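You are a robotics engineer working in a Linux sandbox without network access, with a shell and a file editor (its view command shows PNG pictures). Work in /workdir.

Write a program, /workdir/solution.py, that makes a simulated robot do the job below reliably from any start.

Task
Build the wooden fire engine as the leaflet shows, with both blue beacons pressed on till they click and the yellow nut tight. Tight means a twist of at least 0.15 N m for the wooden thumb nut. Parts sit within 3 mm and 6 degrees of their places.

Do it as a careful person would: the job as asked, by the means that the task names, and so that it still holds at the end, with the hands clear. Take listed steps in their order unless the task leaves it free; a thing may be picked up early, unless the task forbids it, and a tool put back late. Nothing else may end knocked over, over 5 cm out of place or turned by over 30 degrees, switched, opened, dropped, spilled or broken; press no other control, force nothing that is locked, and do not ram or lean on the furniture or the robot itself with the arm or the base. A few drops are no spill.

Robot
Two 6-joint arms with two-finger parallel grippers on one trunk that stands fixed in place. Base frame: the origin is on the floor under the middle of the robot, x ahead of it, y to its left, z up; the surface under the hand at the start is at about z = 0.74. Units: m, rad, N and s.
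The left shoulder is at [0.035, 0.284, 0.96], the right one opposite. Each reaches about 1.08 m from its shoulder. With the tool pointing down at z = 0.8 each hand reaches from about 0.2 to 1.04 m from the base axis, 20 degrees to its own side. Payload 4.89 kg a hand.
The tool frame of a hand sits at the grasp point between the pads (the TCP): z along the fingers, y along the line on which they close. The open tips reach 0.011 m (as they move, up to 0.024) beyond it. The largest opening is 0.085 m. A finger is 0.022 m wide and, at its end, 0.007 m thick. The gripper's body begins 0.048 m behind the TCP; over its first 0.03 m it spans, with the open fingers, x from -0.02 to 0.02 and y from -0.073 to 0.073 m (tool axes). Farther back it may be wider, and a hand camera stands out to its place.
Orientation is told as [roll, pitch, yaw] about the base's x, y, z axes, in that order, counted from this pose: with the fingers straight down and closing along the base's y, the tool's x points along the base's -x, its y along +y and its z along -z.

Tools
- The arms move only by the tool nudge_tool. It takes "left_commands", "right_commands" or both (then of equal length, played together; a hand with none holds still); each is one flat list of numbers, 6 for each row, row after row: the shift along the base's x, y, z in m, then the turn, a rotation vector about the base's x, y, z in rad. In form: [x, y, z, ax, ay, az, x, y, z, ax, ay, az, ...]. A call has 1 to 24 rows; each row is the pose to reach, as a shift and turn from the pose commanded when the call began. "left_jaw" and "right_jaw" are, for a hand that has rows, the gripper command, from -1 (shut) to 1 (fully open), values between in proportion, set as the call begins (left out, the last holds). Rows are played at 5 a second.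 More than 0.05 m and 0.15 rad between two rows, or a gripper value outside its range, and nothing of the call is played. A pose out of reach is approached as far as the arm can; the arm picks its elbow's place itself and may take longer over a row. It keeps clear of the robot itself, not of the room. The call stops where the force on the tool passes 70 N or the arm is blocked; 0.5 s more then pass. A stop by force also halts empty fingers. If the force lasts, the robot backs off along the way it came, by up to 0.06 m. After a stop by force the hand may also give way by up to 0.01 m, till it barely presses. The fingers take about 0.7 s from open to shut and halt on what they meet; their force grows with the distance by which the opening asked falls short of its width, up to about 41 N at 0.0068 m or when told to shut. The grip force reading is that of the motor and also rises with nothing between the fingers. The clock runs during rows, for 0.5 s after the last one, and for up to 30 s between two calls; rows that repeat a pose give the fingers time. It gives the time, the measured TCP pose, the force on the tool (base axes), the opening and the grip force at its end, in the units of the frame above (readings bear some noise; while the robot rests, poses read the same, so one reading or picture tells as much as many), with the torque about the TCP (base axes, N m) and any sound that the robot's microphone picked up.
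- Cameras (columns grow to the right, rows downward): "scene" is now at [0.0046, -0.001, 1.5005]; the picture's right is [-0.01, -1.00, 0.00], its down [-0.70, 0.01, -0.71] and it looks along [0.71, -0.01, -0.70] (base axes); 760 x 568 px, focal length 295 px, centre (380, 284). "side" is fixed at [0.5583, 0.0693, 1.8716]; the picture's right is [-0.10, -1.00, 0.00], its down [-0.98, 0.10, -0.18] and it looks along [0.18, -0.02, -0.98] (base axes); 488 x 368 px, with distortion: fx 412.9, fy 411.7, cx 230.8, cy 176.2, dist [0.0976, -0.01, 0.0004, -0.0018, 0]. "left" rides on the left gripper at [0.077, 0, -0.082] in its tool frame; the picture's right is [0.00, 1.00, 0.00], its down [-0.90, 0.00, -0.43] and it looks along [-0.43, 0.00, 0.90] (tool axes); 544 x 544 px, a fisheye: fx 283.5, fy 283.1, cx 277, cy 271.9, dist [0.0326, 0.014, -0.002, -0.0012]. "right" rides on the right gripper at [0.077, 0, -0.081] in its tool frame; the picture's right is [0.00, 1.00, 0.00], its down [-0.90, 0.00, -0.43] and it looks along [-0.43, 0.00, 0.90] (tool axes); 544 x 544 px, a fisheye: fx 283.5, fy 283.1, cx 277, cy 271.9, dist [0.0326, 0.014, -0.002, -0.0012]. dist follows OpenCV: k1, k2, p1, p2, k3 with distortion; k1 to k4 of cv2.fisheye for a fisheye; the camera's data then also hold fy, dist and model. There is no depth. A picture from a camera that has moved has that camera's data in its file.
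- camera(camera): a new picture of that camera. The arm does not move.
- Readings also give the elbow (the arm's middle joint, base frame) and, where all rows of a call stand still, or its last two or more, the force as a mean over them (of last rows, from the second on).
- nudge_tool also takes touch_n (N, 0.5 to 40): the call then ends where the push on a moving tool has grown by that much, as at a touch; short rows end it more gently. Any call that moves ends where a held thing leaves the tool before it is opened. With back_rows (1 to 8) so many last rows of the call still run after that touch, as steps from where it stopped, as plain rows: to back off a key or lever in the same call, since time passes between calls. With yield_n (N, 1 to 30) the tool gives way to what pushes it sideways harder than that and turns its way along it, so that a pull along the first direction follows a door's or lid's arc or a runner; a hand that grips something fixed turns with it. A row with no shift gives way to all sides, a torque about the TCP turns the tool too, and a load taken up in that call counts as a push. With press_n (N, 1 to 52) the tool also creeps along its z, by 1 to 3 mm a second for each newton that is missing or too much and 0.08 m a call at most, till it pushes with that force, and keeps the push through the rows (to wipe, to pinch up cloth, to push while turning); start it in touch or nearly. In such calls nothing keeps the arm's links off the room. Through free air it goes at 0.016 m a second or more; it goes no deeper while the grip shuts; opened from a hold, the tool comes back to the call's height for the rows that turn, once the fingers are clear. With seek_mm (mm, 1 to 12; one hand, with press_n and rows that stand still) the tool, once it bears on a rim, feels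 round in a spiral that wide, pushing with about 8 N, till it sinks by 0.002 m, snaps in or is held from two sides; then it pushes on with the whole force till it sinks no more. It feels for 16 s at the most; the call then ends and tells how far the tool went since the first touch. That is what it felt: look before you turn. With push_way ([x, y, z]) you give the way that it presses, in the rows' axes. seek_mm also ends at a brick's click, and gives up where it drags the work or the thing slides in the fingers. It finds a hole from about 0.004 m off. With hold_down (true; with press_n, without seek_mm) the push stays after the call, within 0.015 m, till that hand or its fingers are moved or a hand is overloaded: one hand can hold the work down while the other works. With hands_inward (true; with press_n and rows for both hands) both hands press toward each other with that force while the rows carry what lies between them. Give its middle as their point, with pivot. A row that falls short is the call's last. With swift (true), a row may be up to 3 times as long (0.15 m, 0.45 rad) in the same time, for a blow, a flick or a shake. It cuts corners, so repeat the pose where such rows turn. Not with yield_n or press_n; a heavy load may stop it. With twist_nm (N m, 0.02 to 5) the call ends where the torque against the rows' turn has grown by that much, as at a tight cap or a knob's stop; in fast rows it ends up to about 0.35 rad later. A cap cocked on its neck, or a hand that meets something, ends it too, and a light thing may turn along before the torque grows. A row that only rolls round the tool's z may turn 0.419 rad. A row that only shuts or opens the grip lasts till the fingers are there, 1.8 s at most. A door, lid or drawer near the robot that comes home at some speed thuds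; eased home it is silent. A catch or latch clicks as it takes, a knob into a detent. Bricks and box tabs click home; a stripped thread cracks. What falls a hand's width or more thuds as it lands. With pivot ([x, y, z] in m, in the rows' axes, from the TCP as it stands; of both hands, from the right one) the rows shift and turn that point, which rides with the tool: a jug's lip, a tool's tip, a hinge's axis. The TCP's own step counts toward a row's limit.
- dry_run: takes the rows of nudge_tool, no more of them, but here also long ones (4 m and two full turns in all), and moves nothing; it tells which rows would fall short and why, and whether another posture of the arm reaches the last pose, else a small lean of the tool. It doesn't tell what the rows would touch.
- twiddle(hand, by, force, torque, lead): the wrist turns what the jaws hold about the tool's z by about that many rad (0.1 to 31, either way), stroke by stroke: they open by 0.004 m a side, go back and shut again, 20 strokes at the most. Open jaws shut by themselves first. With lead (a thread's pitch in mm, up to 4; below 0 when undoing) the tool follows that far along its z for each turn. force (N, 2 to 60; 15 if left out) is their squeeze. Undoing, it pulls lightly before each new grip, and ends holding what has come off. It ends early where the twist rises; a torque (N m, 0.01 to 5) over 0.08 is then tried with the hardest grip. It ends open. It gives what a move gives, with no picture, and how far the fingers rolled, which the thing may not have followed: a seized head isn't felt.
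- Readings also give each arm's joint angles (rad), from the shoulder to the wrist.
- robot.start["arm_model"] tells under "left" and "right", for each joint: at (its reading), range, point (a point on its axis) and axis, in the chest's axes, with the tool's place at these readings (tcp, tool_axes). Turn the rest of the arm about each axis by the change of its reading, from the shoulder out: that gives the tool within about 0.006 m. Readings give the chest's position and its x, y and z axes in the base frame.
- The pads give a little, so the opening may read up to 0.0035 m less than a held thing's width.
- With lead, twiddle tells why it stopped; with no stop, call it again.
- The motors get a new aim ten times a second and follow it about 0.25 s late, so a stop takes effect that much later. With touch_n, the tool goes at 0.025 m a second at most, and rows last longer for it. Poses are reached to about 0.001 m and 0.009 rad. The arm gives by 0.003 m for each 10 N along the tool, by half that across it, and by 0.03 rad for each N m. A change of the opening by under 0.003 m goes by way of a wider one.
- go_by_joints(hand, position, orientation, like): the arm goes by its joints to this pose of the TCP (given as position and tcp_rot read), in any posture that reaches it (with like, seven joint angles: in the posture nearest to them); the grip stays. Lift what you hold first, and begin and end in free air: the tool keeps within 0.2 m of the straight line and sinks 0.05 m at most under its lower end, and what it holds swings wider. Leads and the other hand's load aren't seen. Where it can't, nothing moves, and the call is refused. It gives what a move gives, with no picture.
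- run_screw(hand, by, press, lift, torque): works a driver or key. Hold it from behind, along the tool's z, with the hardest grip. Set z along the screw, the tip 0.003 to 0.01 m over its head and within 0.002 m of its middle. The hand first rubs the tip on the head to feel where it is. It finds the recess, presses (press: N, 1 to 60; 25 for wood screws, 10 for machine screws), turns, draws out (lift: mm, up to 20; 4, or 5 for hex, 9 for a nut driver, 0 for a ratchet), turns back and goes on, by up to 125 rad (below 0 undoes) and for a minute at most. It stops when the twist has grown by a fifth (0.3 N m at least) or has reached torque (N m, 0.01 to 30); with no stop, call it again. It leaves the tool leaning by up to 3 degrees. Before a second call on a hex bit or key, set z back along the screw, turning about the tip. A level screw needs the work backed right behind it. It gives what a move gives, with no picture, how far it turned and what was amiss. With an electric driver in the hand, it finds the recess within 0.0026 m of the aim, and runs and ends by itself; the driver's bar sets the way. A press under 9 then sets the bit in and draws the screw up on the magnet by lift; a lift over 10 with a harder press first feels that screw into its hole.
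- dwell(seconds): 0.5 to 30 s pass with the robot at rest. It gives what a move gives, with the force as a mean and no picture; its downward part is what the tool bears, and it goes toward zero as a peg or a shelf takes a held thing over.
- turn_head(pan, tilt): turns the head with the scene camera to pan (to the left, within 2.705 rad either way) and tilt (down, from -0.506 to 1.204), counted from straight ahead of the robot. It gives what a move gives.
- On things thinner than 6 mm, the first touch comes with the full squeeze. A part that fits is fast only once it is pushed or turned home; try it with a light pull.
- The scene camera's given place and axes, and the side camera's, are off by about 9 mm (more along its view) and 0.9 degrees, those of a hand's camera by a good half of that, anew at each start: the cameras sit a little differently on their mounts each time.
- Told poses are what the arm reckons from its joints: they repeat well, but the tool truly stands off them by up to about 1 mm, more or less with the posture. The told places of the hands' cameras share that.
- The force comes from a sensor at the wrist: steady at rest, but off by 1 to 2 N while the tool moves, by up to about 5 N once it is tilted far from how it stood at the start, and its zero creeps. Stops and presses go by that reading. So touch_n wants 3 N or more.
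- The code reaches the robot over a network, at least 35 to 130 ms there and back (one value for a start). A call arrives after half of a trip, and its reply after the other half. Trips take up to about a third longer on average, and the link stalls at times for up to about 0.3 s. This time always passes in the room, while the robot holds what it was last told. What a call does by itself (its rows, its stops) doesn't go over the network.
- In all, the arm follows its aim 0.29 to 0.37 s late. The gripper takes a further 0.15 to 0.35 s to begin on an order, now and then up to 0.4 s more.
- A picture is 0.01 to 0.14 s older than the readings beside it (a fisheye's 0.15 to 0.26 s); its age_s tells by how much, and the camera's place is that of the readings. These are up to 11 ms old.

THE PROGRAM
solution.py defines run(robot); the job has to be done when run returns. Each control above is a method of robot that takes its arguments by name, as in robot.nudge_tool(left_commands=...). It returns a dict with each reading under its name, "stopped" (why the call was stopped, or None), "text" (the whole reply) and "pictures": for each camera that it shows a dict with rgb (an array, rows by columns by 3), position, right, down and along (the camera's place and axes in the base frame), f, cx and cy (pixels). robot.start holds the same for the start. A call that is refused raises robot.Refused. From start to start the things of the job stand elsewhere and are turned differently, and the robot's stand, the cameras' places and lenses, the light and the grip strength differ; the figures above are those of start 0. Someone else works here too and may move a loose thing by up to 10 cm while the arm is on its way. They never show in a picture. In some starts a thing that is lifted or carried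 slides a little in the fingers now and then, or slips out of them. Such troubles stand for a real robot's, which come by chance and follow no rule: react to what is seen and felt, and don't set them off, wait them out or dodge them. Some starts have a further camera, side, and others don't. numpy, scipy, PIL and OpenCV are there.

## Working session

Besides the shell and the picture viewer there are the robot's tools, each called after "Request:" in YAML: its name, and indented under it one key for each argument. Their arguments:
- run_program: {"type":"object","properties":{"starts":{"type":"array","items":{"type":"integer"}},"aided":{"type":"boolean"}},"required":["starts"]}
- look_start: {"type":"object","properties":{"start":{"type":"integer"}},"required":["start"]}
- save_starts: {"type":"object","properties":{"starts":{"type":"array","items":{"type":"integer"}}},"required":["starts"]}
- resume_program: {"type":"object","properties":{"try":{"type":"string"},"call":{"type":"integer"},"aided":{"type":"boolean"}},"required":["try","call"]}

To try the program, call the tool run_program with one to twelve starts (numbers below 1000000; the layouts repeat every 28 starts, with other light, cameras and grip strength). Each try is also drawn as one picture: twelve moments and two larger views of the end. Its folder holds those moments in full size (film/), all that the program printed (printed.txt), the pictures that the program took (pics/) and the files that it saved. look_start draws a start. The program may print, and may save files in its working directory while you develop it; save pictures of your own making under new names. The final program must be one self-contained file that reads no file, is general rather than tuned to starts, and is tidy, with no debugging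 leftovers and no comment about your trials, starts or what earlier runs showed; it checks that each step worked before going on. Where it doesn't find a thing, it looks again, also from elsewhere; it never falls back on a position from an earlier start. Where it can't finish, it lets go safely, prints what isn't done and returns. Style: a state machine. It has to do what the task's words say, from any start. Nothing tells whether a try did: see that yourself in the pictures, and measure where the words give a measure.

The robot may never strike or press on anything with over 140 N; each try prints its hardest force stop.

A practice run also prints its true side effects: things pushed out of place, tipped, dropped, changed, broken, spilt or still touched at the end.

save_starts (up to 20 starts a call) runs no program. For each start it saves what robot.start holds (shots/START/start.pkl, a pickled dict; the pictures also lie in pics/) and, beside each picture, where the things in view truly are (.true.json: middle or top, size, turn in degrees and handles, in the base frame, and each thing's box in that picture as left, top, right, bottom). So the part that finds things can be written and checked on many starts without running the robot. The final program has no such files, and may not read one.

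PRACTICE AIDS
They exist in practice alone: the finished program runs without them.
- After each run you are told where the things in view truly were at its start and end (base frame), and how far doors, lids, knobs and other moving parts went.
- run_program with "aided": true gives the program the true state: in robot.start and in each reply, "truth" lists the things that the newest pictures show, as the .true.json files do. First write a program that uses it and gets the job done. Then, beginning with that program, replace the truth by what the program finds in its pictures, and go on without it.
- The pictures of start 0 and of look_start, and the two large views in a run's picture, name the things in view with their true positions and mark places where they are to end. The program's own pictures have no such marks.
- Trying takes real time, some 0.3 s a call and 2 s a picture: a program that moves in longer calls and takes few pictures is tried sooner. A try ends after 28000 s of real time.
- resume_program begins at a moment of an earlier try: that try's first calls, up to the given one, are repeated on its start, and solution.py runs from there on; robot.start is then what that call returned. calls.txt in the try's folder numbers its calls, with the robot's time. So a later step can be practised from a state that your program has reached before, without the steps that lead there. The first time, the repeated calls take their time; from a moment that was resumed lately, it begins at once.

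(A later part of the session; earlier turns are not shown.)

```bash
cd /workdir && cat src/d_planner.py
```

```text
# ------------------------------------------------------------------------------------------------ the arms

DOWN = np.diag([-1.0, 1.0, -1.0])  # the tool's axes at no roll, pitch and yaw
EYE = np.array([0.077, 0, -0.082])  # the hand camera's rough place in the tool frame
MOST_STRETCH, MOST_ROLL = 0.811, 2.98


def shoulder(hand):
    return np.array([0.06, 0.42 * SIDE[hand], 0.96])


def wrist_axes(hand, p, R):
    """For tool poses: where the last two joints meet, the level way in which the arm reaches out, and the
    fifth joint's axis."""
    wrist = p - 0.242 * R[..., 2]
    x, y, _ = np.moveaxis(wrist - shoulder(hand), -1, 0)
    bearing = np.arctan2(y, x) + SIDE[hand] * np.arcsin(0.134 / np.hypot(x, y))
    out = np.stack([np.cos(bearing), np.sin(bearing), 0 * bearing], -1)
    return wrist, out, unit(np.cross(R[..., 2], np.cross(UP, out)))


def posture(hand, p, R):
    """For tool poses: how far the arm is stretched, and the angles of its first and its last joint."""
    wrist, out, fifth = wrist_axes(hand, p, R)
    span = wrist - 0.1 * fifth - shoulder(hand)
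    roll = np.arctan2((np.cross(fifth, R[..., 0]) * R[..., 2]).sum(-1), -(fifth * R[..., 0]).sum(-1))
    bearing = np.arctan2(out[..., 1], out[..., 0])
    return np.hypot((span * out).sum(-1), span[..., 2]), -SIDE[hand] * bearing, SIDE[hand] * roll


def arm_line(hand, tool):
    """Points along the middle of the wrist's links and of the forearm at its lowest."""
    wrist, out, fifth = wrist_axes(hand, tool.p, tool.R)
    bend = wrist - 0.1 * fifth
    corners = [wrist - 0.012 * tool.R[:, 2], bend, bend + 0.14 * SIDE[hand] * np.cross(UP, out), shoulder(hand)]
    return np.vstack([np.linspace(a, b, count) for a, b, count in zip(corners, corners[1:], (4, 5, 20))])


def in_reach(hand, p, R):
    """Whether the arm gets to the tool poses and stays clear of the other, parked one."""
    stretch, _, roll = posture(hand, p, R)
    own_side = SIDE[hand] * (p - 0.242 * R[..., 2])[..., 1] > -0.27
    return (stretch < MOST_STRETCH) & (stretch > 0.3) & (np.abs(roll) < MOST_ROLL) & own_side


def leant_into_reach(hand, pose):
    """The tool pose, with the wrist leant toward the shoulder as far as the arm's length asks."""
    for _ in range(40):
        if posture(hand, pose.p, pose.R)[0] < MOST_STRETCH:
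            break
        pose = Pose(pose.p, rotation(0.02 * np.cross(wrist_axes(hand, pose.p, pose.R)[1], UP)) @ pose.R)
    return pose


def tool_axes(tilt_x, tilt_y, yaw):
    return rotation([tilt_x, tilt_y, 0]) @ spin(yaw) @ DOWN


def heading(hand, pose):
    """The tool's yaw, counted as the last joint has to go."""
    axis = np.cross(-UP, pose.R[:, 2])
    tilt = unit(axis) * np.arctan2(np.linalg.norm(axis), -pose.R[2, 2])
    _, first, last = posture(hand, pose.p, pose.R)
    near = SIDE[hand] * (last - first)
    return near + wrap(Pose(R=rotation(-tilt) @ pose.R @ DOWN).yaw - near)


def between(hand, start, end, pace=0.04, turn_pace=0.13):
    """Tool poses on the straight way from start (left out) to end. They keep within the last joint's range, and a
    load that is level at both ends stays so."""
    a, b = (np.r_[pose.p, rotvec(spin(-heading(hand, pose)) @ pose.R @ DOWN), heading(hand, pose)]
            for pose in (start, end))
    shift, lean, turn = map(np.linalg.norm, np.split(b - a, [3, 6]))
    rows = np.linspace(a, b, int(max(shift / pace, (lean + turn) / turn_pace)) + 2)[1:]
    return [Pose(row[:3], spin(row[6]) @ rotation(row[3:6]) @ DOWN) for row in rows]


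# -------------------------------------------------------------------------------------------------- planning

ROOMY, TIGHT = 9 * MM, 1.5 * MM  # a gap that is as good as any, and the least that is tried
MOST_COST = 14.0                 # the most awkward transfer that is tried
LET_GO = 8 * MM                  # by how much the fingers open to let go of a part


class Space:
    """The things that stand in the way, as a cloud of points."""

    def __init__(self, things):
        self.points = np.vstack([np.zeros((0, 3))] + [thing.pose(thing.shape.cloud) for thing in things])

    def gap(self, solids, pose, shifts=np.zeros((1, 3)), enough=ROOMY):
        """The least gap round the solids at the pose, over all the shifts."""
        low, high = solids.at(pose).bounds()
        near = boxed(self.points, low + shifts.min(0) - enough, high + shifts.max(0) + enough)
        return solids.gap(pose.inverse()((near - shifts[:, None]).reshape(-1, 3)), enough)

    def tree(self):
        return cKDTree(self.points)

    def clears_arm(self, hand, tool):
        line = arm_line(hand, tool)
        return line[:, 2].min() > TABLE + 0.065 and np.isinf(self.tree.query(line, distance_upper_bound=0.058)[0]).all()


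def along(way, spacing=0.012):
    return np.linspace(np.zeros(3), way, int(np.linalg.norm(way) / spacing) + 2)


# tool: its pose in the part's frame, with the fingers shut to width. start and span: the same as it comes down,
# before the pads turn the part.
Grasp = namedtuple("Grasp", "tool width start span cost")
Transfer = namedtuple("Transfer", "thing hand grasp source opening slide cost goal")


@functools.lru_cache(maxsize=8)
def grasps(shape, rest, exact):
    """The ways to hold a resting part by two opposite sides, leaving out those that its symmetry repeats.

    Exact ones are fit for putting it on its dowels. The others may lean more, cant, hold it by an end, or come
    down askew and turn it as they shut.
    """
    size = np.abs(rest.R) @ shape.size
    height, turns = size[2], shape.turns if rest is UPRIGHT else 1
    pad = np.array(list(itertools.product(np.linspace(-0.01, 0.01, 6), [0], np.linspace(-0.037, -0.001, 19))))
    floors = (0.012, 0.028) if height > 0.06 else (height - 0.022, height - 0.013) if height > 0.024 else (0.0022,)
    found = []
    for quarter in range({1: 4, 2: 2}.get(turns, 1)):
        side = rest.inverse() @ Pose(R=spin((quarter + 1) * np.pi / 2))
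        width, face = size[quarter % 2], size[1 - quarter % 2]
        flat = shape.turns in (1, 2) or rest is not UPRIGHT
        furthest = 0.005 if not flat else min(face / 2 - 0.007, 0.04) if exact else face / 2 + 0.003
        offsets = [o * MM for o in (0, 4, 10, 15, 20, 25, 30, 40, 50, 60) if o * MM <= furthest]
        leans = np.radians(np.arange(-35, 56, 5) if exact else np.arange(-45, 61, 5))
        cants = np.radians([0] if exact else [0, -4, 4, -7, 7, -14, 14])
        for lean, cant, floor in itertools.product(leans, cants, floors):
            axes = rotation([cant, 0, 0]) @ rotation([0, lean, 0]) @ DOWN
            skew = abs(np.sin(cant)) * (width / 2 + 0.003)
            if floor + 2 * skew > height - 0.003 or width > WIDEST:
                continue
            tip = UP * (floor + skew + 0.011 * abs(axes[2, 0]))
            patch = tip + pad @ axes.T
            patch = patch[patch[:, 2] < height] * (1, 1, 0)
            twists = np.radians([0] if exact or cant or not turns else [0, -12, 12, -24, 24])
            for offset, twist in itertools.product({sign * o for o in offsets for sign in (1, -1)}, twists):
                middle = np.array([offset, 0, 0])
                tool = Pose(tip - patch.mean(0) + middle - tip_reach(width) * axes[:, 2], axes)
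                span = (width + (np.ptp(patch[:, 0]) + 2 * MM) * abs(np.sin(twist))) / np.cos(twist)
                cost = (((lean - 0.2) / 0.4) ** 2 + (offset / (0.014 if flat else 0.006)) ** 2 if exact else
                        ((lean - 0.2) / 0.7) ** 2 + (offset / face * 2.6) ** 2 + 5 * skew / height + 4 * abs(twist))
                if span < WIDEST - 7 * MM:
                    found.append(Grasp(side @ tool, width, side @ tool.swung(twist, middle), span,
                                       cost + 0.4 * (floor > floors[0])))
    return found


def crampedness(gap):
    return np.inf if gap < TIGHT else 4 * ((ROOMY - gap) / (ROOMY - TIGHT)) ** 2


def strain(hand, p, R, rise):
    """A cost for tool poses near the arm's limits, which is infinite where they, or the way up, are beyond them."""
    stretch, _, roll = posture(hand, p + UP * rise, R)
    downward = (np.abs(R[..., 2, 1]) < 0.3) & (R[..., 2, 2] < -0.45)
    good = downward & in_reach(hand, p, R) & in_reach(hand, p + UP * rise, R)
    return np.where(good, ramp(stretch, 0.79, 0.81) + 2 * ramp(np.abs(roll), 2.85, 3.0), np.inf)


def strains(hand, poses, tools, rise):
    """The strain for each grasp's tool pose (rows) at each pose of the part (columns)."""
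    p, R = np.array([tool.p for tool in tools]), np.array([tool.R for tool in tools])
    return np.transpose([strain(hand, pose(p), pose.R @ R, rise) for pose in poses])


def best_goal(hand, grasp, goals, costs, sink, space, most=MOST_COST):
    """The cost and the pose of the best goal for a part so held, which comes down by sink at the last."""
    best, body = (most, None), gripper_solids(min(grasp.width + LET_GO, WIDEST))
    for k in np.argsort(costs):
        if costs[k] >= best[0]:
            break
        tool = goals[k] @ grasp.tool
        if space.gap(body, tool) > TIGHT and body.at(tool).bounds()[0][2] > TABLE and space.clears_arm(hand, tool):
            cost = costs[k] + crampedness(space.gap(body, tool.raised(4 * MM), along(UP * sink, 0.02)))
            best = (cost, goals[k]) if cost < best[0] else best
    return best


def way_out(thing, space):
    """The shortest level shift after which the thing can be lifted freely, or None."""
    solids, pose = thing.shape.solids, thing.pose
    now = space.gap(solids, pose, enough=3 * MM)
    least = now - 1.5 * MM if thing.propped else 3 * MM
    for length in (0, 0.004, 0.008, 0.014, 0.022, 0.032, 0.045, 0.06):
        ways = [spin(k * np.pi / 12)[:, 0] * length for k in range(24 if length else 1)]
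        gaps = [space.gap(solids, pose.shifted(way), along(UP * 0.05)) for way in ways]
        for k in np.argsort(gaps)[::-1]:
            if gaps[k] > least and space.gap(solids, pose, along(ways[k], 0.004)) > now - 0.5 * MM:
                return ways[k]
    return None


def picking(hand, grasp, source, shape, slide_out, space):
    """How cramped it is to pick a part up from the source pose, and the best opening to come down with."""
    tool, shut = source @ grasp.start, gripper_solids(grasp.width)
    best = (np.inf, 0)
    if (space.gap(shut, tool) < TIGHT or shut.at(tool).bounds()[0][2] < TABLE + MM or not space.clears_arm(hand, tool)
            or gripper_solids(grasp.width + LET_GO).gap(grasp.tool.inverse()(shape.cloud), ROOMY) < 2 * MM):
        return best
    way = np.vstack([along(slide_out), slide_out + along(UP * 0.04)])
    least = space.gap(laden(grasp.width, shape, grasp.tool.inverse()) if grasp.span > grasp.width else shut, tool, way)
    for spare, cost in ((0.016, 0), (0.011, 0.2), (0.007, 0.7)):
        opening = min(grasp.span + spare, WIDEST)
        body = gripper_solids(opening)
        if cost + crampedness(least) < best[0] and body.at(tool).bounds()[0][2] > TABLE + MM:
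            best = min(best, (cost + crampedness(min(space.gap(body, tool, along(UP * 0.04, 0.02)), least)), opening))
    return best


def plan_transfer(thing, space, goals=None, sink=0.03, exact=False, surcharge=0.0, most=MOST_COST):
    """The best way to take the thing to one of the goal poses, or without goals just to pick it up; or None."""
    slide_out, rest = way_out(thing, space), rest_of(thing)
    if slide_out is None or goals == [] or (exact and (thing.propped or rest is not UPRIGHT)):
        return None
    options = grasps(thing.shape, rest, exact)
    starts, tools = [grasp.start for grasp in options], [grasp.tool for grasp in options]
    sources = [thing.pose @ turn for turn in symmetries(thing.shape)] if rest is UPRIGHT else [thing.pose]
    pick = np.array([strains(hand, sources, starts, 0.035) for hand in HANDS]) + [[grasp.cost] for grasp in options]
    place = np.array([strains(hand, goals, tools, sink + 0.01) for hand in HANDS]) + surcharge if goals else 0
    least = pick + (place.min(2, keepdims=True) if goals else 0)
    best = Transfer(*[None] * 6, most, None)
    for h, g, k in zip(*np.unravel_index(np.argsort(least, axis=None), least.shape)):
        if least[h, g, k] > best.cost - 0.1:
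            break
        hand, grasp, goal = HANDS[h], options[g], None
        cramp, opening = picking(hand, grasp, sources[k], thing.shape, slide_out, space)
        cost = pick[h, g, k] + cramp
        if goals and least[h, g, k] + cramp < best.cost:
            turn = np.abs(wrap(np.array([pose.yaw for pose in goals]) - sources[k].yaw))
            cost, goal = best_goal(hand, grasp, goals, cost + place[h, g] + 0.1 * turn, sink, space, best.cost)
        if cost < best.cost and (goal or not goals):
            best = Transfer(thing, hand, grasp, sources[k], opening, slide_out, cost, goal)
    return best if best.thing else None


def plan_tow(engine, shift, space):
    """A transfer that slides the engine over the table by the shift, held by its rear end; or None."""
    solids, width, opening = engine.shape.solids, 0.056, 0.07
    if space.gap(solids, engine.pose, along(shift, 0.006)) < min(space.gap(solids, engine.pose) - MM, 3 * MM):
        return None
    for lean, yaw, hand in itertools.product(np.radians([20, 30, 10, 40, 0]), (0, np.pi), HANDS):
        R, body = tool_axes(0, lean, yaw), gripper_solids(opening)
        grip = Pose((0.131, 0, 0.012) - tip_reach(width) * R[:, 2], R)
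        tool = engine.pose @ grip
        gap = min(space.gap(body, tool, along(shift)), Space([engine]).gap(body, tool))
        if gap > TIGHT and all(strain(hand, end.p, end.R, 0.04) < np.inf and space.clears_arm(hand, end)
                               for end in (tool, tool.shifted(shift))):
            grasp = Grasp(grip, width, grip, width, 0)
            return Transfer(engine, hand, grasp, engine.pose, opening, shift, 0, engine.pose.shifted(shift))
    return None


def lowered(poses, ends, free):
    """The way through the poses, let down as far as it stays free. It keeps the heights of its ends."""
    floors = []
    for pose in poses:
        while pose.p[2] > min(ends) + 0.01 and free(pose.raised(-0.01)):
            pose = pose.raised(-0.01)
        floors.append(pose.p[2])
    floors = np.r_[ends[0], floors, ends[1]]
    apart = np.abs(np.subtract.outer(np.arange(len(poses)) + 1, np.arange(len(floors))))
    heights = (floors - 0.025 * np.maximum(apart - 1, 0)).max(1)
    return [pose.raised(z - pose.p[2]) for pose, z in zip(poses, heights)]


def route(hand, start, end, body, space, loaded):
    """Tool poses that lead up from start, over everything and down to end; or None.

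    body is what rides with the tool. A load goes slowly and low, so that a fall does little harm; the empty hand
    goes high enough to clear whatever may have been moved. Where turning on the spot is cramped, the way bends
    toward the robot.
    """
    def free(pose):
        pose = leant_into_reach(hand, pose)
        return (body.at(pose).bounds()[0][2] > TABLE + (0.042 if loaded else 0.145)
                and space.gap(body, pose, enough=0.012) >= 0.012 and space.clears_arm(hand, pose))

    def through(stops, *paces):
        return [pose for a, b in zip(stops, stops[1:]) for pose in between(hand, a, b, *paces)]

    for rise, pull in sorted(itertools.product(np.arange(0, 0.32, 0.02), (0, 0.06, 0.14)), key=sum):
        z = min(start.p[2], end.p[2]) + rise
        tops = [pose.raised(max(z - pose.p[2], 0)) for pose in (start, end)]
        stops = [tops[0], *(top.shifted([-pull, 0, 0]) for top in tops if pull), tops[1]]
        poses = [tops[0], *through(stops, 0.022, 0.08)]
        if all(map(free, poses)):
            stops = lowered(poses, (start.p[2], end.p[2]), free) if loaded else stops
            poses = through([start, *stops]) + through([stops[-1], end], 0.02)
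            return through([start, *(leant_into_reach(hand, pose) for pose in poses)])
    return None


def squared(held, planned):
    """A part's pose in the tool frame once the pads have centred it and turned it parallel to them."""
    return planned.nudged(planned.step_to(held) * (1, 0, 1, 0, 1, 0))


def laden(width, shape, held):
    """The gripper with a part in it, in the tool frame."""
    return Solids.join([gripper_solids(width), shape.solids.at(held)])


def lookout(hand, entry, body, tips, engine, space):
    """A tool pose near the entry pose from which the camera sees the tips past the gripper and its load."""
    probes = np.vstack([tips + spin(k * np.pi / 3) @ (0.008, 0, 0.001) for k in range(6)])
    across = unit(entry.R[:, 1] * (1, 1, 0))
    shifts = [back * np.cross(across, UP) + side * across + rise * UP for back, side, rise in itertools.product(
        (0, 0.02, 0.04, 0.06, 0.08), (0, -0.025, 0.025, -0.05, 0.05), (0.015, 0.04, 0.07))]

    def cost(shift):
        tool = entry.shifted(shift)
        blockers = Solids.join([body.at(tool).grown(2 * MM), engine.solids])
        return blockers.hide(probes, tool(EYE)).mean() + np.linalg.norm(shift) / 0.3

    poses = (entry.shifted(shift) for shift in sorted(shifts, key=cost))
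    return next((pose for pose in poses if in_reach(hand, pose.p, pose.R) and space.clears_arm(hand, pose)
                 and space.gap(body, pose, along(UP * 0.04), 0.013) >= 0.013), entry.raised(0.012))


def outlooks(hand, point, body, space, count=4):
    """Tool poses that show a point on the table from several sides."""
    poses, yaws = [], []
    for lean, yaw in itertools.product((0, 0.35, 0.7), np.arange(-4, 4) * np.pi / 4):
        R = tool_axes(0, -lean, yaw) @ rotation([0, -0.2, 0])
        sight = R @ (-0.3, 0, 0.95)
        eye = point + sight * (0.19 + R[2] @ EYE) / sight[2]
        pose = Pose(eye - R @ EYE, R)
        if (all(abs(wrap(yaw - other)) > 1 for other in yaws) and in_reach(hand, pose.p, R)
                and space.gap(body, pose, along(UP * 0.1, 0.02), 0.02) >= 0.02):
            poses.append(pose)
            yaws.append(yaw)
    return sorted(poses[:count], key=lambda pose: heading(hand, pose))


PITCH, NOTCH = 1.25 * MM, np.radians(3)  # the thread's pitch, and the step by which the nut is turned


def stroke(nut, space):
    """A hand and its tool poses, a notch apart, that grip the nut by two flats and turn it as far as it goes."""
    best = (None, [])
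    for lean in np.radians([0, 5, 10, -10, 20, -20, 30, -30, 40]):
        R = rotation([0, lean, 0]) @ DOWN
        tip = np.array([-0.006 * np.tan(lean), 0, 0.004 + 0.011 * abs(np.sin(lean))])
        grip = Pose(R=spin(np.pi / 2)) @ Pose(tip - tip_reach(NUT.size[0]) * R[:, 2], R)
        for hand, start in itertools.product(HANDS, symmetries(NUT)):
            def free(tool, hand=hand):
                return (in_reach(hand, tool.p, tool.R) and space.clears_arm(hand, tool)
                        and space.gap(gripper_solids(NUT.size[0] + LET_GO), tool) > TIGHT)

            turns = (Pose(-UP * PITCH * k * NOTCH / (2 * np.pi), spin(-k * NOTCH)) for k in range(120))
            poses = list(itertools.takewhile(free, (nut @ start @ turn @ grip for turn in turns)))
            best = (hand, poses) if len(poses) > len(best[1]) else best
        if len(best[1]) * NOTCH > 2:
            break
    return best
```

```bash
cd /workdir && cat runs/033_start231/printed.txt | cut -c1-260 | head -50; ls runs/033_start231; ./lg 033_start231 10 | cut -c1-200 | head -70
```

```text
step 1: the cab block slipped out of the fingers
step 6: the beacon slipped out of the fingers
step 9: the deck board slipped out of the fingers
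step 10: the nut isn't where it was
step 10: no proper hold on the nut
step 10: no proper hold on the nut
step 10: no proper hold on the nut
step 10: no proper hold on the nut
step 10: no proper hold on the nut
step 10: no proper hold on the nut
step 10: no proper hold on the nut
step 10: no proper hold on the nut
step 12: the nut isn't where it was
step 12: no proper hold on the nut
step 12: no proper hold on the nut
step 12: no proper hold on the nut
step 12: no proper hold on the nut
step 12: no proper hold on the nut
step 12: no proper hold on the nut
The fire engine is built.
missing['turntable ring'] 1:0 2:1 3:0 4:-0 5:0 >beacon 6:1 7:0 8:1 9:-0 >nut >nut >nut >nut >nut >nut >nut >nut >nut 10:-0 11:0 >nut >nut >nut >nut >nut >nut >nut >nut 12:0 13:7 T-0.03 T-0.01 T-0.02 T-0.03 T-0.01 T-0.00 T-0.04 T0.29 14:-0 15:0 cpu 272
at
calls.txt
film
film.png
log.txt
pics
printed.txt
solution.py
views
== CHOOSE step 10
JOB nut left spot cost 3.3 lean/cant [-15. 0.] tool [-0. -3.63 28.23] twist 24 open 0.058 slide [0. 0. 0.] goal [0.66 0.16 0.74]
== APPROACH step 10
#434 1007.9 l rows24 {'left_jaw': 0.354} [0.9245 0.0413 0.9289] [-0.033 -0.218 0.218] F [-0.1 0.0 -0.4] w 0.058 0.0 
#435 1011.0 l rows12 {'left_jaw': 0.354} [0.937 0.0464 0.809] [0.0 -0.267 -0.077] M [0.28 0.28 -0.09] w 0.058 0.2 
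#436 camera left
 track engine after 9 steps [0.17 0.12] [0.47 0.36 -0.03 -0.25 -0.05 2.63]
 track nut [0. -0.05] [0. 0. 0.03 -0. 0.02 0. ]
SETBACK the nut isn't where it was
== SEARCH step 10
#437 1016.9 l rows24 [0.9087 0.0786 0.9301] [0.234 0.036 -2.271] F [0.4 0.7 -0.4] w 0.058 0.0 
#438 1018.4 l rows4 [0.9077 0.0798 0.93] [0.248 0.05 -2.37] M [0.28 0.36 0.02] w 0.058 0.0 
#439 camera left
#440 1023.0 l rows19 [0.906 0.0813 0.9299] [0.002 -0.199 -0.792] M [0.41 0.18 -0.18] w 0.058 0.0 
#441 camera left
#442 1027.8 l rows20 [0.8217 -0.0007 0.9297] [-0.275 -0.438 0.874] M [0.07 1.32 -0.43] w 0.058 0.1 
#443 camera left
#444 1033.3 l rows23 [0.8372 0.0024 0.93] [-0.496 0.302 2.33] M [-0.01 0.72 -0.21] w 0.058 0.1 
#445 camera left
 track ladder [0.85 0.8 ] [-0.37 -0.75 0.08 -0.29 -0.01 -1.93]
 track firefighter [0.77 0.72] [-0.2 1.17 -0.38 0.03 0.02 0.01]
 track nut [0.8 0.75] [-0.04 -0.76 -0.2 -0.03 -0.01 -6.63]
 track turntable ring [0.82 0.78] [-0.09 -0.34 0.13 0.01 -0.03 -0. ]
 track engine after 9 steps [0.81 0.76] [0.2 -0.01 -0.43 1.5 -0.02 0.32]
missing [] [('engine after 9 steps' array([865.07 24.74 739.96]) -90 0) ('leaflet' array([995.06 -25.  740. ]) 0 0) ('carton' array([1189.06 498.  740. ]) 178 0) ('ladder' array([763.56 32.38 740.02])
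== CHOOSE step 10
JOB nut left spot cost 3.3 lean/cant [-15. -0.] tool [-0. -3.63 28.23] twist 24 open 0.058 slide [0. 0. 0.] goal [0.66 0.16 0.74]
== APPROACH step 10
#446 1048.4 l rows24 {'left_jaw': 0.354} [0.9177 0.0361 0.9489] [-0.119 -0.176 0.424] F [0.0 0.8 0.1] w 0.058 0.1 
#447 1052.9 l rows19 {'left_jaw': 0.354} [0.9365 0.0455 0.8091] [-0.005 -0.267 -0.087] M [0.13 0.55 0.13] w 0.058 0.1 
#448 camera left
 track nut [0. -0.05] [0. 0. 0.23 0.02 0.03 -0. ]
== GRASP step 10
#449 1054.4 l rows3 [0.9369 0.0454 0.7987] [0.002 -0.256 -0.089] M [0.22 0.56 -0.12] w 0.058 0.1 
#450 1057.7 l rows13 {'touch_n': 4} [0.9369 0.0453 0.7689] [0.004 -0.266 -0.089] M [0.02 0.4 0.12] w 0.058 0.0 
#451 1059.4 l rows5 [0.9369 0.0453 0.7679] [-0.005 -0.267 -0.078] M [-0.25 0.59 0.17] w 0.058 0.0 
#452 1061.6 l rows5 {'left_jaw': -1.0} [0.937 0.0454 0.7677] [-0.007 -0.262 -0.079] M [-0.24 0.33 -0.08] w 0.0316 30.8 
#453 1063.9 l rows5 {'left_jaw': 0.354} [0.937 0.0455 0.7678] [-0.007 -0.262 -0.079] M [-0.09 0.24 -0.18] w 0.0576 0.0 
#454 1065.8 l rows6 [0.9368 0.0449 0.7989] [0.002 -0.262 -0.089] M [-0.41 0.37 -0.96] w 0.0576 0.0 
SETBACK no proper hold on the nut
== SEARCH step 10
#455 1071.5 l rows24 [0.9098 0.0784 0.93] [0.237 0.037 -2.269] F [-0.3 0.0 0.0] w 0.0576 0.1 
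#456 1073.0 l rows4 [0.908 0.0795 0.9299] [0.241 0.049 -2.374] M [0.22 0.31 -0.16] w 0.0576 0.1 
#457 camera left
#458 1077.6 l rows19 [0.9045 0.0794 0.9306] [0.0 -0.197 -0.782] M [0.27 0.01 -0.29] w 0.0576 0.0 
#459 camera left
#460 1082.2 l rows19 [0.8218 -0.0017 0.9294] [-0.27 -0.442 0.871] M [0.19 1.06 -0.49] w 0.0576 0.0 
#461 camera left
#462 1087.8 l rows23 [0.8365 0.0011 0.9304] [-0.499 0.302 2.323] M [-0.44 1.0 -0.28] w 0.0576 0.0 
#463 camera left
 track ladder [0.83 0.79] [0.04 -0.03 0.31 -0.06 -0.03 0.87]
 track firefighter [0.81 0.76] [0.25 -0.03 -0.05 0.04 0.02 0. ]
 track nut [0.78 0.73] [0.19 0.27 0.07 0.01 0. 17.88]
 track turntable ring [0.84 0.79] [-0.28 -0.42 0.01 0.01 -0.02 0. ]
 track engine after 9 steps [0.81 0.76] [0.16 0.01 0.13 -0.19 -0.19 0.05]
missing [] [('engine after 9 steps' array([865.23 24.74 740.09]) -90 0) ('leaflet' array([995.06 -25.  740. ]) 0 0) ('carton' array([1189.06 498.  740. ]) 178 0) ('ladder' array([763.6  32.35 740.33])
== CHOOSE step 10
JOB nut left spot cost 3.2 lean/cant [-15. -0.] tool [0. 0.37 28.23] twist 24 open 0.058 slide [0. 0. 0.] goal [0.66 0.16 0.74]
== APPROACH step 10
#464 1102.6 l rows24 {'left_jaw': 0.354} [0.9198 0.0353 0.9486] [-0.126 -0.176 0.441] F [0.1 0.1 -0.5] w 0.0576 0.1 
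#465 1107.3 l rows20 {'left_jaw': 0.354} [0.9412 0.0435 0.8096] [-0.002 -0.265 -0.064] M [-0.29 0.46 0.13] w 0.0576 0.1 
#466 camera left
 track nut [0. -0.05] [0. 0. 0.16 0.02 0.03 -0. ]
== GRASP step 10
#467 1108.8 l rows3 [0.9393 0.0435 0.7991] [-0.002 -0.265 -0.073] M [-0.38 0.49 -0.17] w 0.0576 0.1 
#468 1112.1 l rows13 {'touch_n': 4} [0.9409 0.043 0.7683] [0.003 -0.258 -0.068] M [-0.08 0.32 -0.27] w 0.0576 0.1 
#469 1113.8 l rows5 [0.9409 0.0431 0.7684] [0.003 -0.258 -0.068] M [0.1 0.29 -0.59] w 0.0576 0.1 
#470 1116.2 l rows5 {'left_jaw': -1.0} [0.9409 0.0431 0.7686] [0.003 -0.26 -0.068] M [-0.25 0.33 -0.07] w 0.032 30.6 
#471 1118.5 l rows5 {'left_jaw': 0.354} [0.9407 0.0432 0.7683] [0.003 -0.26 -0.068] M [-0.24 0.05 0.05] w 0.0576 0.0 
#472 1120.4 l rows6 [0.9407 0.0434 0.7992] [0.003 -0.26 -0.068] M [-0.08 0.51 -0.41] w 0.0576 0.1 
```

```bash
cd /workdir && cat src/a_geometry.py
```

```text
"""Builds the wooden fire engine of the leaflet with two arms.

The hand cameras are calibrated on the spot, and 3-D models of the parts are fitted to the edges in their
pictures. A planner picks a hand and a grasp that reach both the part and its place without touching anything
else. A state machine (class Builder) takes the leaflet's steps in order and checks each by touch and by sight.
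"""
import enum
import functools
import itertools
from collections import Counter, namedtuple

import cv2
import numpy as np
from scipy.linalg import block_diag
from scipy.spatial import cKDTree
from scipy.spatial.transform import Rotation

MM = 0.001
TABLE = 0.74
WIDEST = 0.085  # the gripper's largest opening
UP = np.array([0.0, 0.0, 1.0])
HANDS = ("left", "right")
SIDE = {"left": 1, "right": -1}
OTHER = {"left": "right", "right": "left"}


# ---------------------------------------------------------------------------------------------------- poses

def rotation(vector):
    return Rotation.from_rotvec(vector).as_matrix()


def rotvec(matrix):
    return Rotation.from_matrix(matrix).as_rotvec()


def spin(yaw):
    c, s = np.cos(yaw), np.sin(yaw)
    return np.array([[c, -s, 0.0], [s, c, 0.0], [0.0, 0.0, 1.0]])


def unit(v):
    return v / (np.linalg.norm(v, axis=-1, keepdims=True) + 1e-12)


def wrap(angle, period=2 * np.pi):
    return (angle + period / 2) % period - period / 2


def boxed(points, low, high):
    """Those of the points that lie between two corners."""
    for axis in (1, 0, 2):
        points = points.compress((points[:, axis] > low[axis]) & (points[:, axis] < high[axis]), 0)
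    return points


def ramp(value, low, high):
    return np.clip((value - low) / (high - low), 0, 1)


class Pose:
    """A rigid motion: the turn R, then the shift p."""

    def __init__(self, p=(0, 0, 0), R=None):
        self.p = np.array(p, float)
        self.R = np.eye(3) if R is None else R

    def __matmul__(self, other):
        return Pose(self.R @ other.p + self.p, self.R @ other.R)

    def __call__(self, points):
        return points @ self.R.T + self.p

    def inverse(self):
        return Pose(-self.R.T @ self.p, self.R.T)

    def shifted(self, shift):
        return Pose(self.p + shift, self.R)

    def raised(self, height):
        return self.shifted(UP * height)

    def nudged(self, step):
        """Shifted by step[:3] and turned about its own origin by step[3:]."""
        return Pose(self.p + step[:3], rotation(step[3:]) @ self.R)

    def swung(self, angle, point, axis=UP):
        """Turned about the axis through the point."""
        turn = rotation(angle * axis)
        return Pose(point + turn @ (self.p - point), turn @ self.R)

    def step_to(self, other):
        return np.r_[other.p - self.p, rotvec(other.R @ self.R.T)]

    @property
    def yaw(self):
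        return np.arctan2(self.R[1, 0], self.R[0, 0])

    @property
    def tilt(self):
        return np.arccos(np.clip(self.R[2, 2], -1, 1))


# --------------------------------------------------------------------------------------------------- solids

class Solids:
    """A set of boxes and cylinders (round about their own z), for sight lines and clearances."""

    def __init__(self, centre=(), axes=(), half=(), is_round=()):
        self.centre = np.reshape(centre, (-1, 3))
        self.axes = np.reshape(axes, (-1, 3, 3))
        self.half = np.reshape(half, (-1, 3))
        self.is_round = np.array(is_round, bool)

    @staticmethod
    def box(low, high, axes=None, is_round=False):
        """One solid from its corners in mm, which count along the given axes."""
        low, high = np.minimum(low, high) * MM, np.maximum(low, high) * MM
        axes = np.eye(3) if axes is None else axes
        return Solids(axes @ (low + high) / 2, axes, (high - low) / 2, [is_round])

    @staticmethod
    def join(groups):
        groups = [Solids(), *groups]
        return Solids(*(np.concatenate([getattr(g, key) for g in groups])
                        for key in ("centre", "axes", "half", "is_round")))

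    def at(self, pose):
        return Solids(pose(self.centre), pose.R @ self.axes, self.half, self.is_round)

    def grown(self, margin):
        return Solids(self.centre, self.axes, self.half + margin, self.is_round)

    def some(self, keep):
        return Solids(self.centre[keep], self.axes[keep], self.half[keep], self.is_round[keep])

    def local(self, points):
        """The points in the axes of each solid, as (solid, axis, point)."""
        axes = self.axes.transpose(0, 2, 1)
        return axes @ points.T - axes @ self.centre[:, :, None]

    def distances(self, points):
        """Signed distances, as (solid, point)."""
        q = np.abs(self.local(points))
        q[self.is_round, 0] = np.hypot(q[self.is_round, 0], q[self.is_round, 1])
        q[self.is_round, 1] = 0
        q -= self.half[:, :, None]
        return np.sqrt((np.maximum(q, 0) ** 2).sum(1)) + np.minimum(q.max(1), 0)

    def bounds(self):
        """The lowest and the highest corner of a box along the frame's axes that holds them all."""
        spans = np.abs(self.axes * self.half[:, None])
        spans = np.where(self.is_round[:, None], np.hypot(spans[..., 0], spans[..., 1]) + spans[..., 2], spans.sum(2))
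        return (self.centre - spans).min(0), (self.centre + spans).max(0)

    def gap(self, points, enough):
        """The least distance to any of the points, or enough if it is more."""
        low, high = self.bounds()
        return self.distances(boxed(points, low - enough, high + enough)).min(initial=enough)

    def surface(self, spacing):
        """Points all over the solids' faces and edges."""
        points = []
        for centre, axes, half, is_round in zip(self.centre, self.axes, self.half, self.is_round):
            q = np.stack(np.meshgrid(*(np.linspace(-1, 1, int(2 * h / spacing) + 2) for h in half)), -1).reshape(-1, 3)
            q = q[np.abs(q).max(1) > 0.999]
            if is_round:
                q[:, :2] = unit(q[:, :2]) * np.abs(q[:, :2]).max(1, keepdims=True)
            points.append(centre + q * half @ axes.T)
        return np.vstack(points)

    def hide(self, points, eye):
        """Which of the points can't be seen from the eye."""
        if not len(points):
            return np.zeros(0, bool)
        middle = points.mean(0)
        line = eye - middle
        along = np.clip((self.centre - middle) @ line / (line @ line), 0, 1)
        aside = np.linalg.norm(self.centre - middle - along[:, None] * line, axis=1)
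        near = self.some(aside < np.linalg.norm(self.half, axis=1) + np.linalg.norm(points - middle, axis=1).max())
        origin = near.local(points)
        way = near.local(eye[None]) - origin + 1e-12
        half = near.half[:, :, None]
        one, two = (-half - origin) / way, (half - origin) / way
        enter, leave = np.minimum(one, two).max(1), np.maximum(one, two).min(1)
        r = near.is_round
        o, w = origin[r, :2], way[r, :2]
        a, b, c = (w * w).sum(1), (o * w).sum(1), (o * o).sum(1) - half[r, 0] ** 2
        root = np.sqrt(np.maximum(b * b - a * c, 0))
        enter[r], leave[r] = np.maximum(enter[r], (-b - root) / a), np.minimum(leave[r], (-b + root) / a)
        return (np.maximum(enter, 0) < np.minimum(leave, 1)).any(0)


def tip_reach(width):
    """How far the finger tips stand beyond the TCP at an opening; they swing on links."""
    return np.sqrt(0.05715 ** 2 - (width / 2 - 0.0054) ** 2) - 0.0325


@functools.lru_cache(maxsize=256)
def gripper_solids(width):
    """The gripper with its camera and wrist, in the tool frame."""
    h, tip = width / 2 / MM, tip_reach(width) / MM
    solids = [Solids.box((-20, -42, -105), (20, 42, -54)),
              Solids.box((-39, -39, -200), (39, 39, -102), is_round=True),
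              Solids.box((-57, -17, -130), (-30, 17, -85)),
              Solids.box((35, -8, -132), (70, 8, -104)),
              Solids.box((63, -15, -122), (102, 15, -85))]
    for s in (1, -1):
        solids += [Solids.box((-11, s * h, tip - 38), (11, s * (h + 7.5), tip)),
                   Solids.box((-7.5, s * (h + 7), tip - 42), (7.5, s * (h + 14), tip - 6)),
                   Solids.box((-19.5, s * (h + 1), tip - 56), (19.5, s * (h + 15), tip - 38)),
                   Solids.box((-19.5, s * (h / 2 + 3), -90), (19.5, s * (h + 12), tip - 54)),
                   Solids.box((-14, s * (h + 10), tip - 62), (14, s * (h + 33), tip - 44)),
                   Solids.box((-14, s * (h + 10), -100), (14, s * (63 + h / 4), tip - 62))]
    return Solids.join(solids)


EMPTY_HAND = Solids.join([gripper_solids(WIDEST), Solids.box((-20, -50, -55), (20, 50, 25))])  # at any opening


# ---------------------------------------------------------------------------------------- models of the parts

SHARP, SMOOTH, HOLLOW = 0, 1, 2
COLOURS = ("red", "wood", "yellow", "blue", "white", "grey", "black")


class Shape:
    """A part's solids, edges and coloured skin. It is drawn in mm, from the middle of its underside.

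    turns: in how many ways it looks the same about its z (0: in any).
    """

    def __init__(self, name, size, turns):
        self.name, self.size, self.turns = name, np.array(size) * MM, turns
        self.solids = Solids()
        self.edges = np.zeros((0, 14))  # point, tangent, the two faces' normals, kind, feature
        self.limbs = np.zeros((0, 9))   # point on the axis, axis, radius, slope, feature
        self.skin = np.zeros((0, 7))    # point, normal, colour
        self.marks = []                 # for each printed side, its lighter and its darker points
        self.spacing = 3.0 if max(size) > 100 else 2.5 if max(size) > 62 else 1.8
        self.features = itertools.count()

    def _stations(self, length, spacing):
        count = max(1, int(round(length / spacing)))
        return ((np.arange(count) + 0.5) / count)[:, None]

    def add(self, table, points, *columns):
        rows = np.hstack([points * MM] + [np.broadcast_to(c, (len(points), np.shape(c)[-1])) for c in columns])
        setattr(self, table, np.vstack([getattr(self, table), rows]))

    def line(self, a, b, one, two):
        points = a + (b - a) * self._stations(np.linalg.norm(b - a), self.spacing)
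        self.add("edges", points, unit(b - a), one, two, [SHARP, next(self.features)])

    def prism(self, corners, z0, z1, colour):
        corners = np.c_[corners, np.zeros(len(corners))]
        paint = [COLOURS.index(colour)]
        low, span = corners.min(0), np.ptp(corners, axis=0)
        face = np.array([low + span * (u, v, 0) for u in self._stations(span[0], 2 * self.spacing)[:, 0]
                         for v in self._stations(span[1], 2 * self.spacing)[:, 0]])
        for a, b, c in zip(corners, np.roll(corners, -1, 0), np.roll(corners, -2, 0)):
            out = unit(np.cross(b - a, UP))
            self.line(a + UP * z1, b + UP * z1, out, UP)
            self.line(a + UP * z0, b + UP * z0, out, -UP)
            self.line(b + UP * z0, b + UP * z1, out, unit(np.cross(c - b, UP)))
            face = face[(face - a) @ out < -1]
            for z in z0 + (z1 - z0) * self._stations(z1 - z0, 8):
                self.add("skin", a + UP * z + (b - a) * self._stations(np.linalg.norm(b - a), 8), out, paint)
        self.add("skin", face + UP * z1, UP, paint)
        self.add("skin", face + UP * z0, -UP, paint)
        return self

    def block(self, low, high, colour):
        self.solids = Solids.join([self.solids, Solids.box(low, high)])
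        corners = [(low[0], low[1]), (high[0], low[1]), (high[0], high[1]), (low[0], high[1])]
        return self.prism(corners, low[2], high[2], colour)

    def slab(self, colour):
        x, y, z = self.size / MM
        return self.block((-x / 2, -y / 2, 0), (x / 2, y / 2, z), colour)

    def _ring(self, radius, spacing, axes):
        angle = 2 * np.pi * self._stations(max(2 * np.pi * radius, 12 * spacing), spacing)
        return np.cos(angle) * axes[:, 0] + np.sin(angle) * axes[:, 1]

    def _rims(self, profile, origin, axes, painted=()):
        """The circles at the corners of a profile of (radius, height) that has the wood on its left.

        At the painted ones the colour changes, so they show however blunt they are.
        """
        axis = axes[:, 2]
        for before, (r, z), after in zip(profile, profile[1:], profile[2:]):
            a, b = unit(np.subtract((r, z), before)), unit(np.subtract(after, (r, z)))
            kind = SHARP if z in painted else HOLLOW if a[0] * b[1] < a[1] * b[0] else SMOOTH if a @ b > 0.3 else SHARP
            if kind == HOLLOW and a @ b > 0.3:
                continue
            out = self._ring(r, 0.7 * self.spacing, axes)
            self.add("edges", origin + r * out + z * axis, np.cross(axis, out),
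                     a[1] * out - a[0] * axis, b[1] * out - b[0] * axis, [kind, next(self.features)])

    def turned(self, profile, colours, origin=(0, 0, 0), axes=np.eye(3), painted=()):
        """A turned piece, from its profile of (radius, height), bottom to top, with one colour a stretch."""
        origin, axis = np.array(origin, float), axes[:, 2]
        self._rims(profile, origin, axes, painted)
        for (r0, z0), (r1, z1), colour in zip(profile, profile[1:], itertools.cycle(colours.split())):
            length = np.hypot(r1 - r0, z1 - z0)
            if z1 > z0:
                t = self._stations(length, self.spacing)
                self.add("limbs", origin + (z0 + t * (z1 - z0)) * axis, axis, (r0 + t * (r1 - r0)) * MM,
                         [(r1 - r0) / (z1 - z0), next(self.features)])
                r, foot = min(r0, r1), origin @ axes
                self.solids = Solids.join([self.solids, Solids.box(foot + (-r, -r, z0), foot + (r, r, z1), axes, True)])
            for t in self._stations(length, 2 * self.spacing)[:, 0] if length > 2 and colour != "-" else ():
                r, z = r0 + t * (r1 - r0), z0 + t * (z1 - z0)
                out = self._ring(r, 2 * self.spacing, axes)
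                self.add("skin", origin + r * out + z * axis, ((z1 - z0) * out - (r1 - r0) * axis) / length,
                         [COLOURS.index(colour)])
        return self

    def dowel(self, x, y, top, foot):
        self.turned([(5, foot), (4, foot), (4, top - 1.2), (2.8, top), (0, top)], "wood", (x, y, 0))
        self.edges[np.isclose(self.edges[:, 2], (top - 1.2) * MM), 12] = SHARP  # the chamfer catches the light
        return self

    def include(self, other, shift):
        """Takes in another shape at a shift in m."""
        self.solids = Solids.join([self.solids, other.solids.at(Pose(shift))])
        for table in ("edges", "limbs", "skin"):
            rows = getattr(other, table).copy()
            rows[:, :3] += shift
            if table != "skin":
                rows[:, -1] += 1000 * next(self.features)
            setattr(self, table, np.vstack([getattr(self, table), rows]))
        return self

    def drilled(self, places, radius=4.5, top=None):
        """Holes right through; with top, a recess in the face at that height."""
        z = self.size[2] / MM if top is None else top
        profile = [(radius + 1, z), (radius, z), (radius, 0), (radius + 1, 0)]
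        for x, y in places:
            self._rims(profile if top is None else profile[:3], np.array([x, y, 0.0]), np.eye(3))
            self.skin = self.skin[np.hypot(*(self.skin[:, :2] / MM - (x, y)).T) > radius + 1]
        return self

    def printed(self, light, dark):
        """A print on both long sides that tells top from bottom, by places (x, z) that are light and dark in it."""
        self.marks = [np.array([[(x * MM, y, z * MM) for x, z in places] for places in (light, dark)])
                      for y in (self.size[1] / 2, -self.size[1] / 2)]
        return self

    def cloud(self):
        return self.solids.surface(0.007 if self.size.min() < 0.1 else 0.012)

    def outline(self, eye):
        """Points, tangents and feature numbers of the edges that show from the eye, all in the part's frame."""
        e = self.edges
        sight = unit(eye - e[:, :3])
        one, two = (sight * e[:, 6:9]).sum(1) > 0, (sight * e[:, 9:12]).sum(1) > 0
        e = e[np.select([e[:, 12] == SHARP, e[:, 12] == SMOOTH], [one | two, one ^ two], one & two)]
        points, tangents, features = [e[:, :3]], [e[:, 3:6]], [e[:, 13]]
        centre, axis, radius, slope = self.limbs[:, :3], self.limbs[:, 3:6], self.limbs[:, 6:7], self.limbs[:, 7:8]
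        height = ((eye - centre) * axis).sum(1, keepdims=True)
        across = eye - centre - height * axis
        cos = (radius + slope * height) / (np.linalg.norm(across, axis=1, keepdims=True) + 1e-9)
        shows = np.abs(cos[:, 0]) < 0.98
        for s in (1, -1) if shows.any() else ():
            out = cos * unit(across) + s * np.sqrt(np.maximum(1 - cos ** 2, 0)) * np.cross(axis, unit(across))
            points.append((centre + radius * out)[shows])
            tangents.append(unit(axis + slope * out)[shows])
            features.append(self.limbs[shows, 8])
        points, tangents, features = np.vstack(points), np.vstack(tangents), np.concatenate(features)
        seen = ~self.solids.grown(-0.2 * MM).hide(points, eye)
        return points[seen], tangents[seen], features[seen]


# Places on the chassis in mm: x to its rear, y across, and the height over the table.
BED = 36
CAB_DOWELS = (-92, 16, 121), (-92, -16, 121)
POST, TANK_PEG, LOCKER_PEG = (-46.6, 0, 108), (-10.5, 0, 58), (21.6, 0, 58)
SCREW, REEL_PEG = (57.6, 0, 119), (96, 0, 66)
DRIVER_SEAT, REAR_STAND = (-128, 0, 62), (131, 0, BED)


def chassis_shape():
    shape = Shape("chassis", (307, 94, 121), 1)
    shape.block((-150, -28, 16), (150, 28, BED), "wood").drilled([REAR_STAND[:2]], 11.55, BED)
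    shape.block((-157, -30, 18), (-150, 30, 32), "black")
    for tip in (*CAB_DOWELS, POST, TANK_PEG, LOCKER_PEG, SCREW, REEL_PEG):
        shape.dowel(*tip, BED)
    for x, s in itertools.product((-110, 87), (1, -1)):
        shape.turned([(12, -5.7), (20, -5.7), (21.5, -4), (21.5, 4), (20, 5.7), (12, 5.7)], "black", (x, s * 38, 22),
                     rotation([-s * np.pi / 2, 0, 0]))
    return shape


def ladder_shape():
    shape = Shape("ladder", (142, 38, 12), 2)
    for s in (1, -1):
        shape.block((-71, 16 * s - 3, 0), (71, 16 * s + 3, 12), "wood")
        shape.block((52 * s - 10, -13, 0), (52 * s + 10, 13, 12), "wood")
    for x in (-28, -14, 0, 14, 28):
        shape.turned([(2, -13), (2, 13)], "wood", (x, 0, 6), rotation([np.pi / 2, 0, 0]))
    x, y = np.abs(shape.edges[:, :2].T) / MM
    shape.edges = shape.edges[(np.abs(y - 13) > 0.1) | (np.abs(x - 52) > 10.1)]
    return shape.drilled([(-52, 0), (52, 0)])


def nut_shape():
    shape = Shape("nut", (28, 32.3, 16), 6)
    shape.solids = Solids.join(Solids.box((-14, -8.08, 0), (14, 8.08, 16), spin(k * np.pi / 3)) for k in range(3))
    corners = [spin((k + 0.5) * np.pi / 3)[:2, 0] * 16.17 for k in range(6)]
    return shape.prism(corners, 0, 16, "yellow").drilled([(0, 0)], 4)


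def leaflet_shape():
    """The card leans back on its stand. It is drawn from the middle of its lower edge."""
    shape = Shape("leaflet", (190, 420, 258), 1)
    axes = rotation([0, np.radians(30), 0])
    shape.solids = Solids.join([Solids.box((0, -210, 0), (4, 210, 300), axes), Solids.box((0, -210, 0), (192, 210, 4))])
    front, across, rise = -axes[:, 0], axes[:, 1], axes[:, 2]
    shape.line(-210 * across, 210 * across, front, -rise)
    for s in (1, -1):
        shape.line(210 * s * across, 210 * s * across + 180 * rise, front, s * across)
    shape.add("skin", np.outer(np.linspace(-200, 200, 20), across) + 4 * rise, front, [COLOURS.index("white")])
    return shape


LEAFLET = leaflet_shape()
CARTON = Shape("carton", (150, 200, 100), 2).slab("wood")
CHASSIS = chassis_shape()
CAB = Shape("cab block", (72, 56, 26), 1).slab("red").drilled([(20, 16), (20, -16)]).drilled([(-16, 0)], 11.6)
WALL = Shape("cab wall", (32, 56, 38), 2).slab("white").drilled([(0, 16), (0, -16)])
ROOF = Shape("cab roof", (68, 56, 11), 1).slab("red").drilled([(11, 16), (11, -16)])
TANK = Shape("water tank", (66, 56, 36), 2).slab("red").drilled([(18, 0), (-18, 0)])
TANK.printed([(x, 10.5) for x in range(-27, 28, 6)], [(x, 25.5) for x in range(-27, 28, 6)])
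LOCKER = Shape("locker", (66, 56, 36), 2).slab("grey").drilled([(18, 0), (-18, 0)])
LOCKER.printed([(x, 6) for x in (-19, -15, 15, 19)], [(x, 6) for x in (-4.5, -1.5, 1.5, 4.5)])
DECK = Shape("deck board", (134, 56, 10), 2).slab("wood").drilled([(52, 0), (-52, 0)])
REST = Shape("ladder rest", (22, 44, 14), 2).slab("white").drilled([(0, 0)])
RING = Shape("turntable ring", (38, 38, 14), 0).turned([(0, 0), (19, 0), (19, 14), (0, 14)], "black").drilled([(0, 0)])
LADDER = ladder_shape()
NUT = nut_shape()
REEL = Shape("hose reel", (34, 34, 26), 0).turned(
    [(0, 0), (17, 0), (17, 3), (15, 3), (15, 23), (17, 23), (17, 26), (0, 26)],
    "red red - - - red red").drilled([(0, 0)])
BEACON = Shape("beacon", (18, 18, 21), 0).turned([(0, 0), (8.6, 0), (8.6, 17), (4, 21), (0, 21)], "blue")
FIGURE = Shape("firefighter", (21.5, 21.5, 61), 0).turned(
    [(0, 0), (9.7, 0), (10.5, 0.8), (10.5, 24.5), (10.5, 29.2), (10.5, 33), (7, 37), (9, 39), (9, 50), (11, 50),
     (11, 51.2), (8.5, 55), (7.5, 58), (4, 61), (0, 61)],
    "black - black yellow black - - wood - - yellow yellow yellow yellow", painted=(24.5, 29.2))


class Step:
    """A step of the leaflet: a part, its seat on the chassis, and the tips of its dowels or the rim of its recess.

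    perch: how high over its seat the part comes to rest by itself.
    """

    def __init__(self, shape, seat, tips, perch=0):
        self.shape, self.seat, self.tips, self.perch = shape, Pose(np.array(seat) * MM), np.array(tips) * MM, perch * MM
        self.entries = self.tips[:, 2] - self.seat.p[2]  # the heights over the seat at which it meets them
        self.guides = Shape("guides", (24, 24, 24), 1)
        for x, y, top in tips:
            if shape is FIGURE:
                self.guides.drilled([(x, y)], 11.6, top)
            else:
                self.guides.dowel(x, y, top, seat[2])


STEPS = (Step(CAB, (-112, 0, BED), CAB_DOWELS),
         Step(FIGURE, (-128, 0, BED), [DRIVER_SEAT]),
         Step(WALL, (-92, 0, 62), CAB_DOWELS),
         Step(ROOF, (-103, 0, 100), CAB_DOWELS),
         Step(BEACON, (-92, 16, 111), CAB_DOWELS[:1]),
         Step(BEACON, (-92, -16, 111), CAB_DOWELS[1:]),
         Step(TANK, (-28.6, 0, BED), [POST, TANK_PEG]),
         Step(LOCKER, (39.6, 0, BED), [SCREW, LOCKER_PEG]),
         Step(DECK, (5.5, 0, 72), [SCREW, POST]),
         Step(REST, (-46.6, 0, 82), [POST]),
         Step(RING, (57.6, 0, 82), [SCREW]),
         Step(LADDER, (5.5, 0, 96), [SCREW, POST]),
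         Step(NUT, (57.6, 0, 108), [SCREW], perch=7),
         Step(REEL, (96, 0, BED), [REEL_PEG]),
         Step(FIGURE, (131, 0, 22), [REAR_STAND]))


@functools.lru_cache(maxsize=None)
def engine_shape(count):
    """The chassis with the parts of so many steps on it."""
    shape = Shape(f"engine after {count} steps", CHASSIS.size / MM, 1).include(CHASSIS, 0 * UP)
    for step in STEPS[:count]:
        shape.include(step.shape, step.seat.p)
    return shape


class Thing:
    """A part and where it is believed to be. A propped one leans on other things or lies on top of them."""

    def __init__(self, shape, pose, propped=False):
        self.shape, self.pose, self.propped = shape, pose, propped

    @property
    def solids(self):
        return self.shape.solids.at(self.pose)

    @property
    def middle(self):
        return self.pose(UP * self.shape.size[2] / 2)

    @property
    def height(self):
        return np.abs(self.pose.R[2]) @ self.shape.size


UPRIGHT = Pose()


def symmetries(shape):
    count = shape.turns or 24
    return [Pose(R=spin(2 * np.pi * k / count)) for k in range(count)]


@functools.lru_cache(maxsize=None)
def rests(shape):
    """The poses in which a shape can lie on a level plane: upright, fallen on a side, and last upside down."""
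    q = np.pi / 2
    falls = [(0, q, 0), (q, 0, 0), (0, -q, 0), (-q, 0, 0)][:{1: 4, 2: 2}.get(shape.turns, 1)]
    fallen = [Thing(shape, Pose(R=rotation(fall))) for fall in (*falls, (np.pi, 0, 0))]
    return [UPRIGHT] + [thing.pose.shifted(UP * thing.height / 2 - thing.middle) for thing in fallen]


def side_rests(shape):
    """The rests on a side that are steady."""
    return [rest for rest in rests(shape)[1:-1] if Thing(shape, rest).height < 4 * shape.size[2]]


def rest_of(thing):
    return max(rests(thing.shape), key=lambda rest: rest.R[2] @ thing.pose.R[2])


def plainest(shape, pose):
    """Of the poses that look the same as this one, the nearest to one of the shape's rests."""
    turns = symmetries(shape) if shape.turns else [Pose(R=spin(np.arctan2(-pose.R[2, 1], -pose.R[2, 0])))]
    return max((pose @ turn for turn in turns), key=lambda p: rest_of(Thing(shape, p)).R[2] @ p.R[2])


def settled(thing):
    """The thing's pose put level and down on the table, unless it is propped."""
    if thing.propped:
        return thing.pose
    rest = rest_of(thing)
    foot = thing.pose @ rest.inverse()
    return Pose([*foot.p[:2], TABLE], spin(foot.yaw)) @ rest


def gap_between(one, two, enough):
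    return one.solids.gap(two.pose(two.shape.cloud), enough)


def solids_of(things):
    return Solids.join(thing.solids for thing in things)
```

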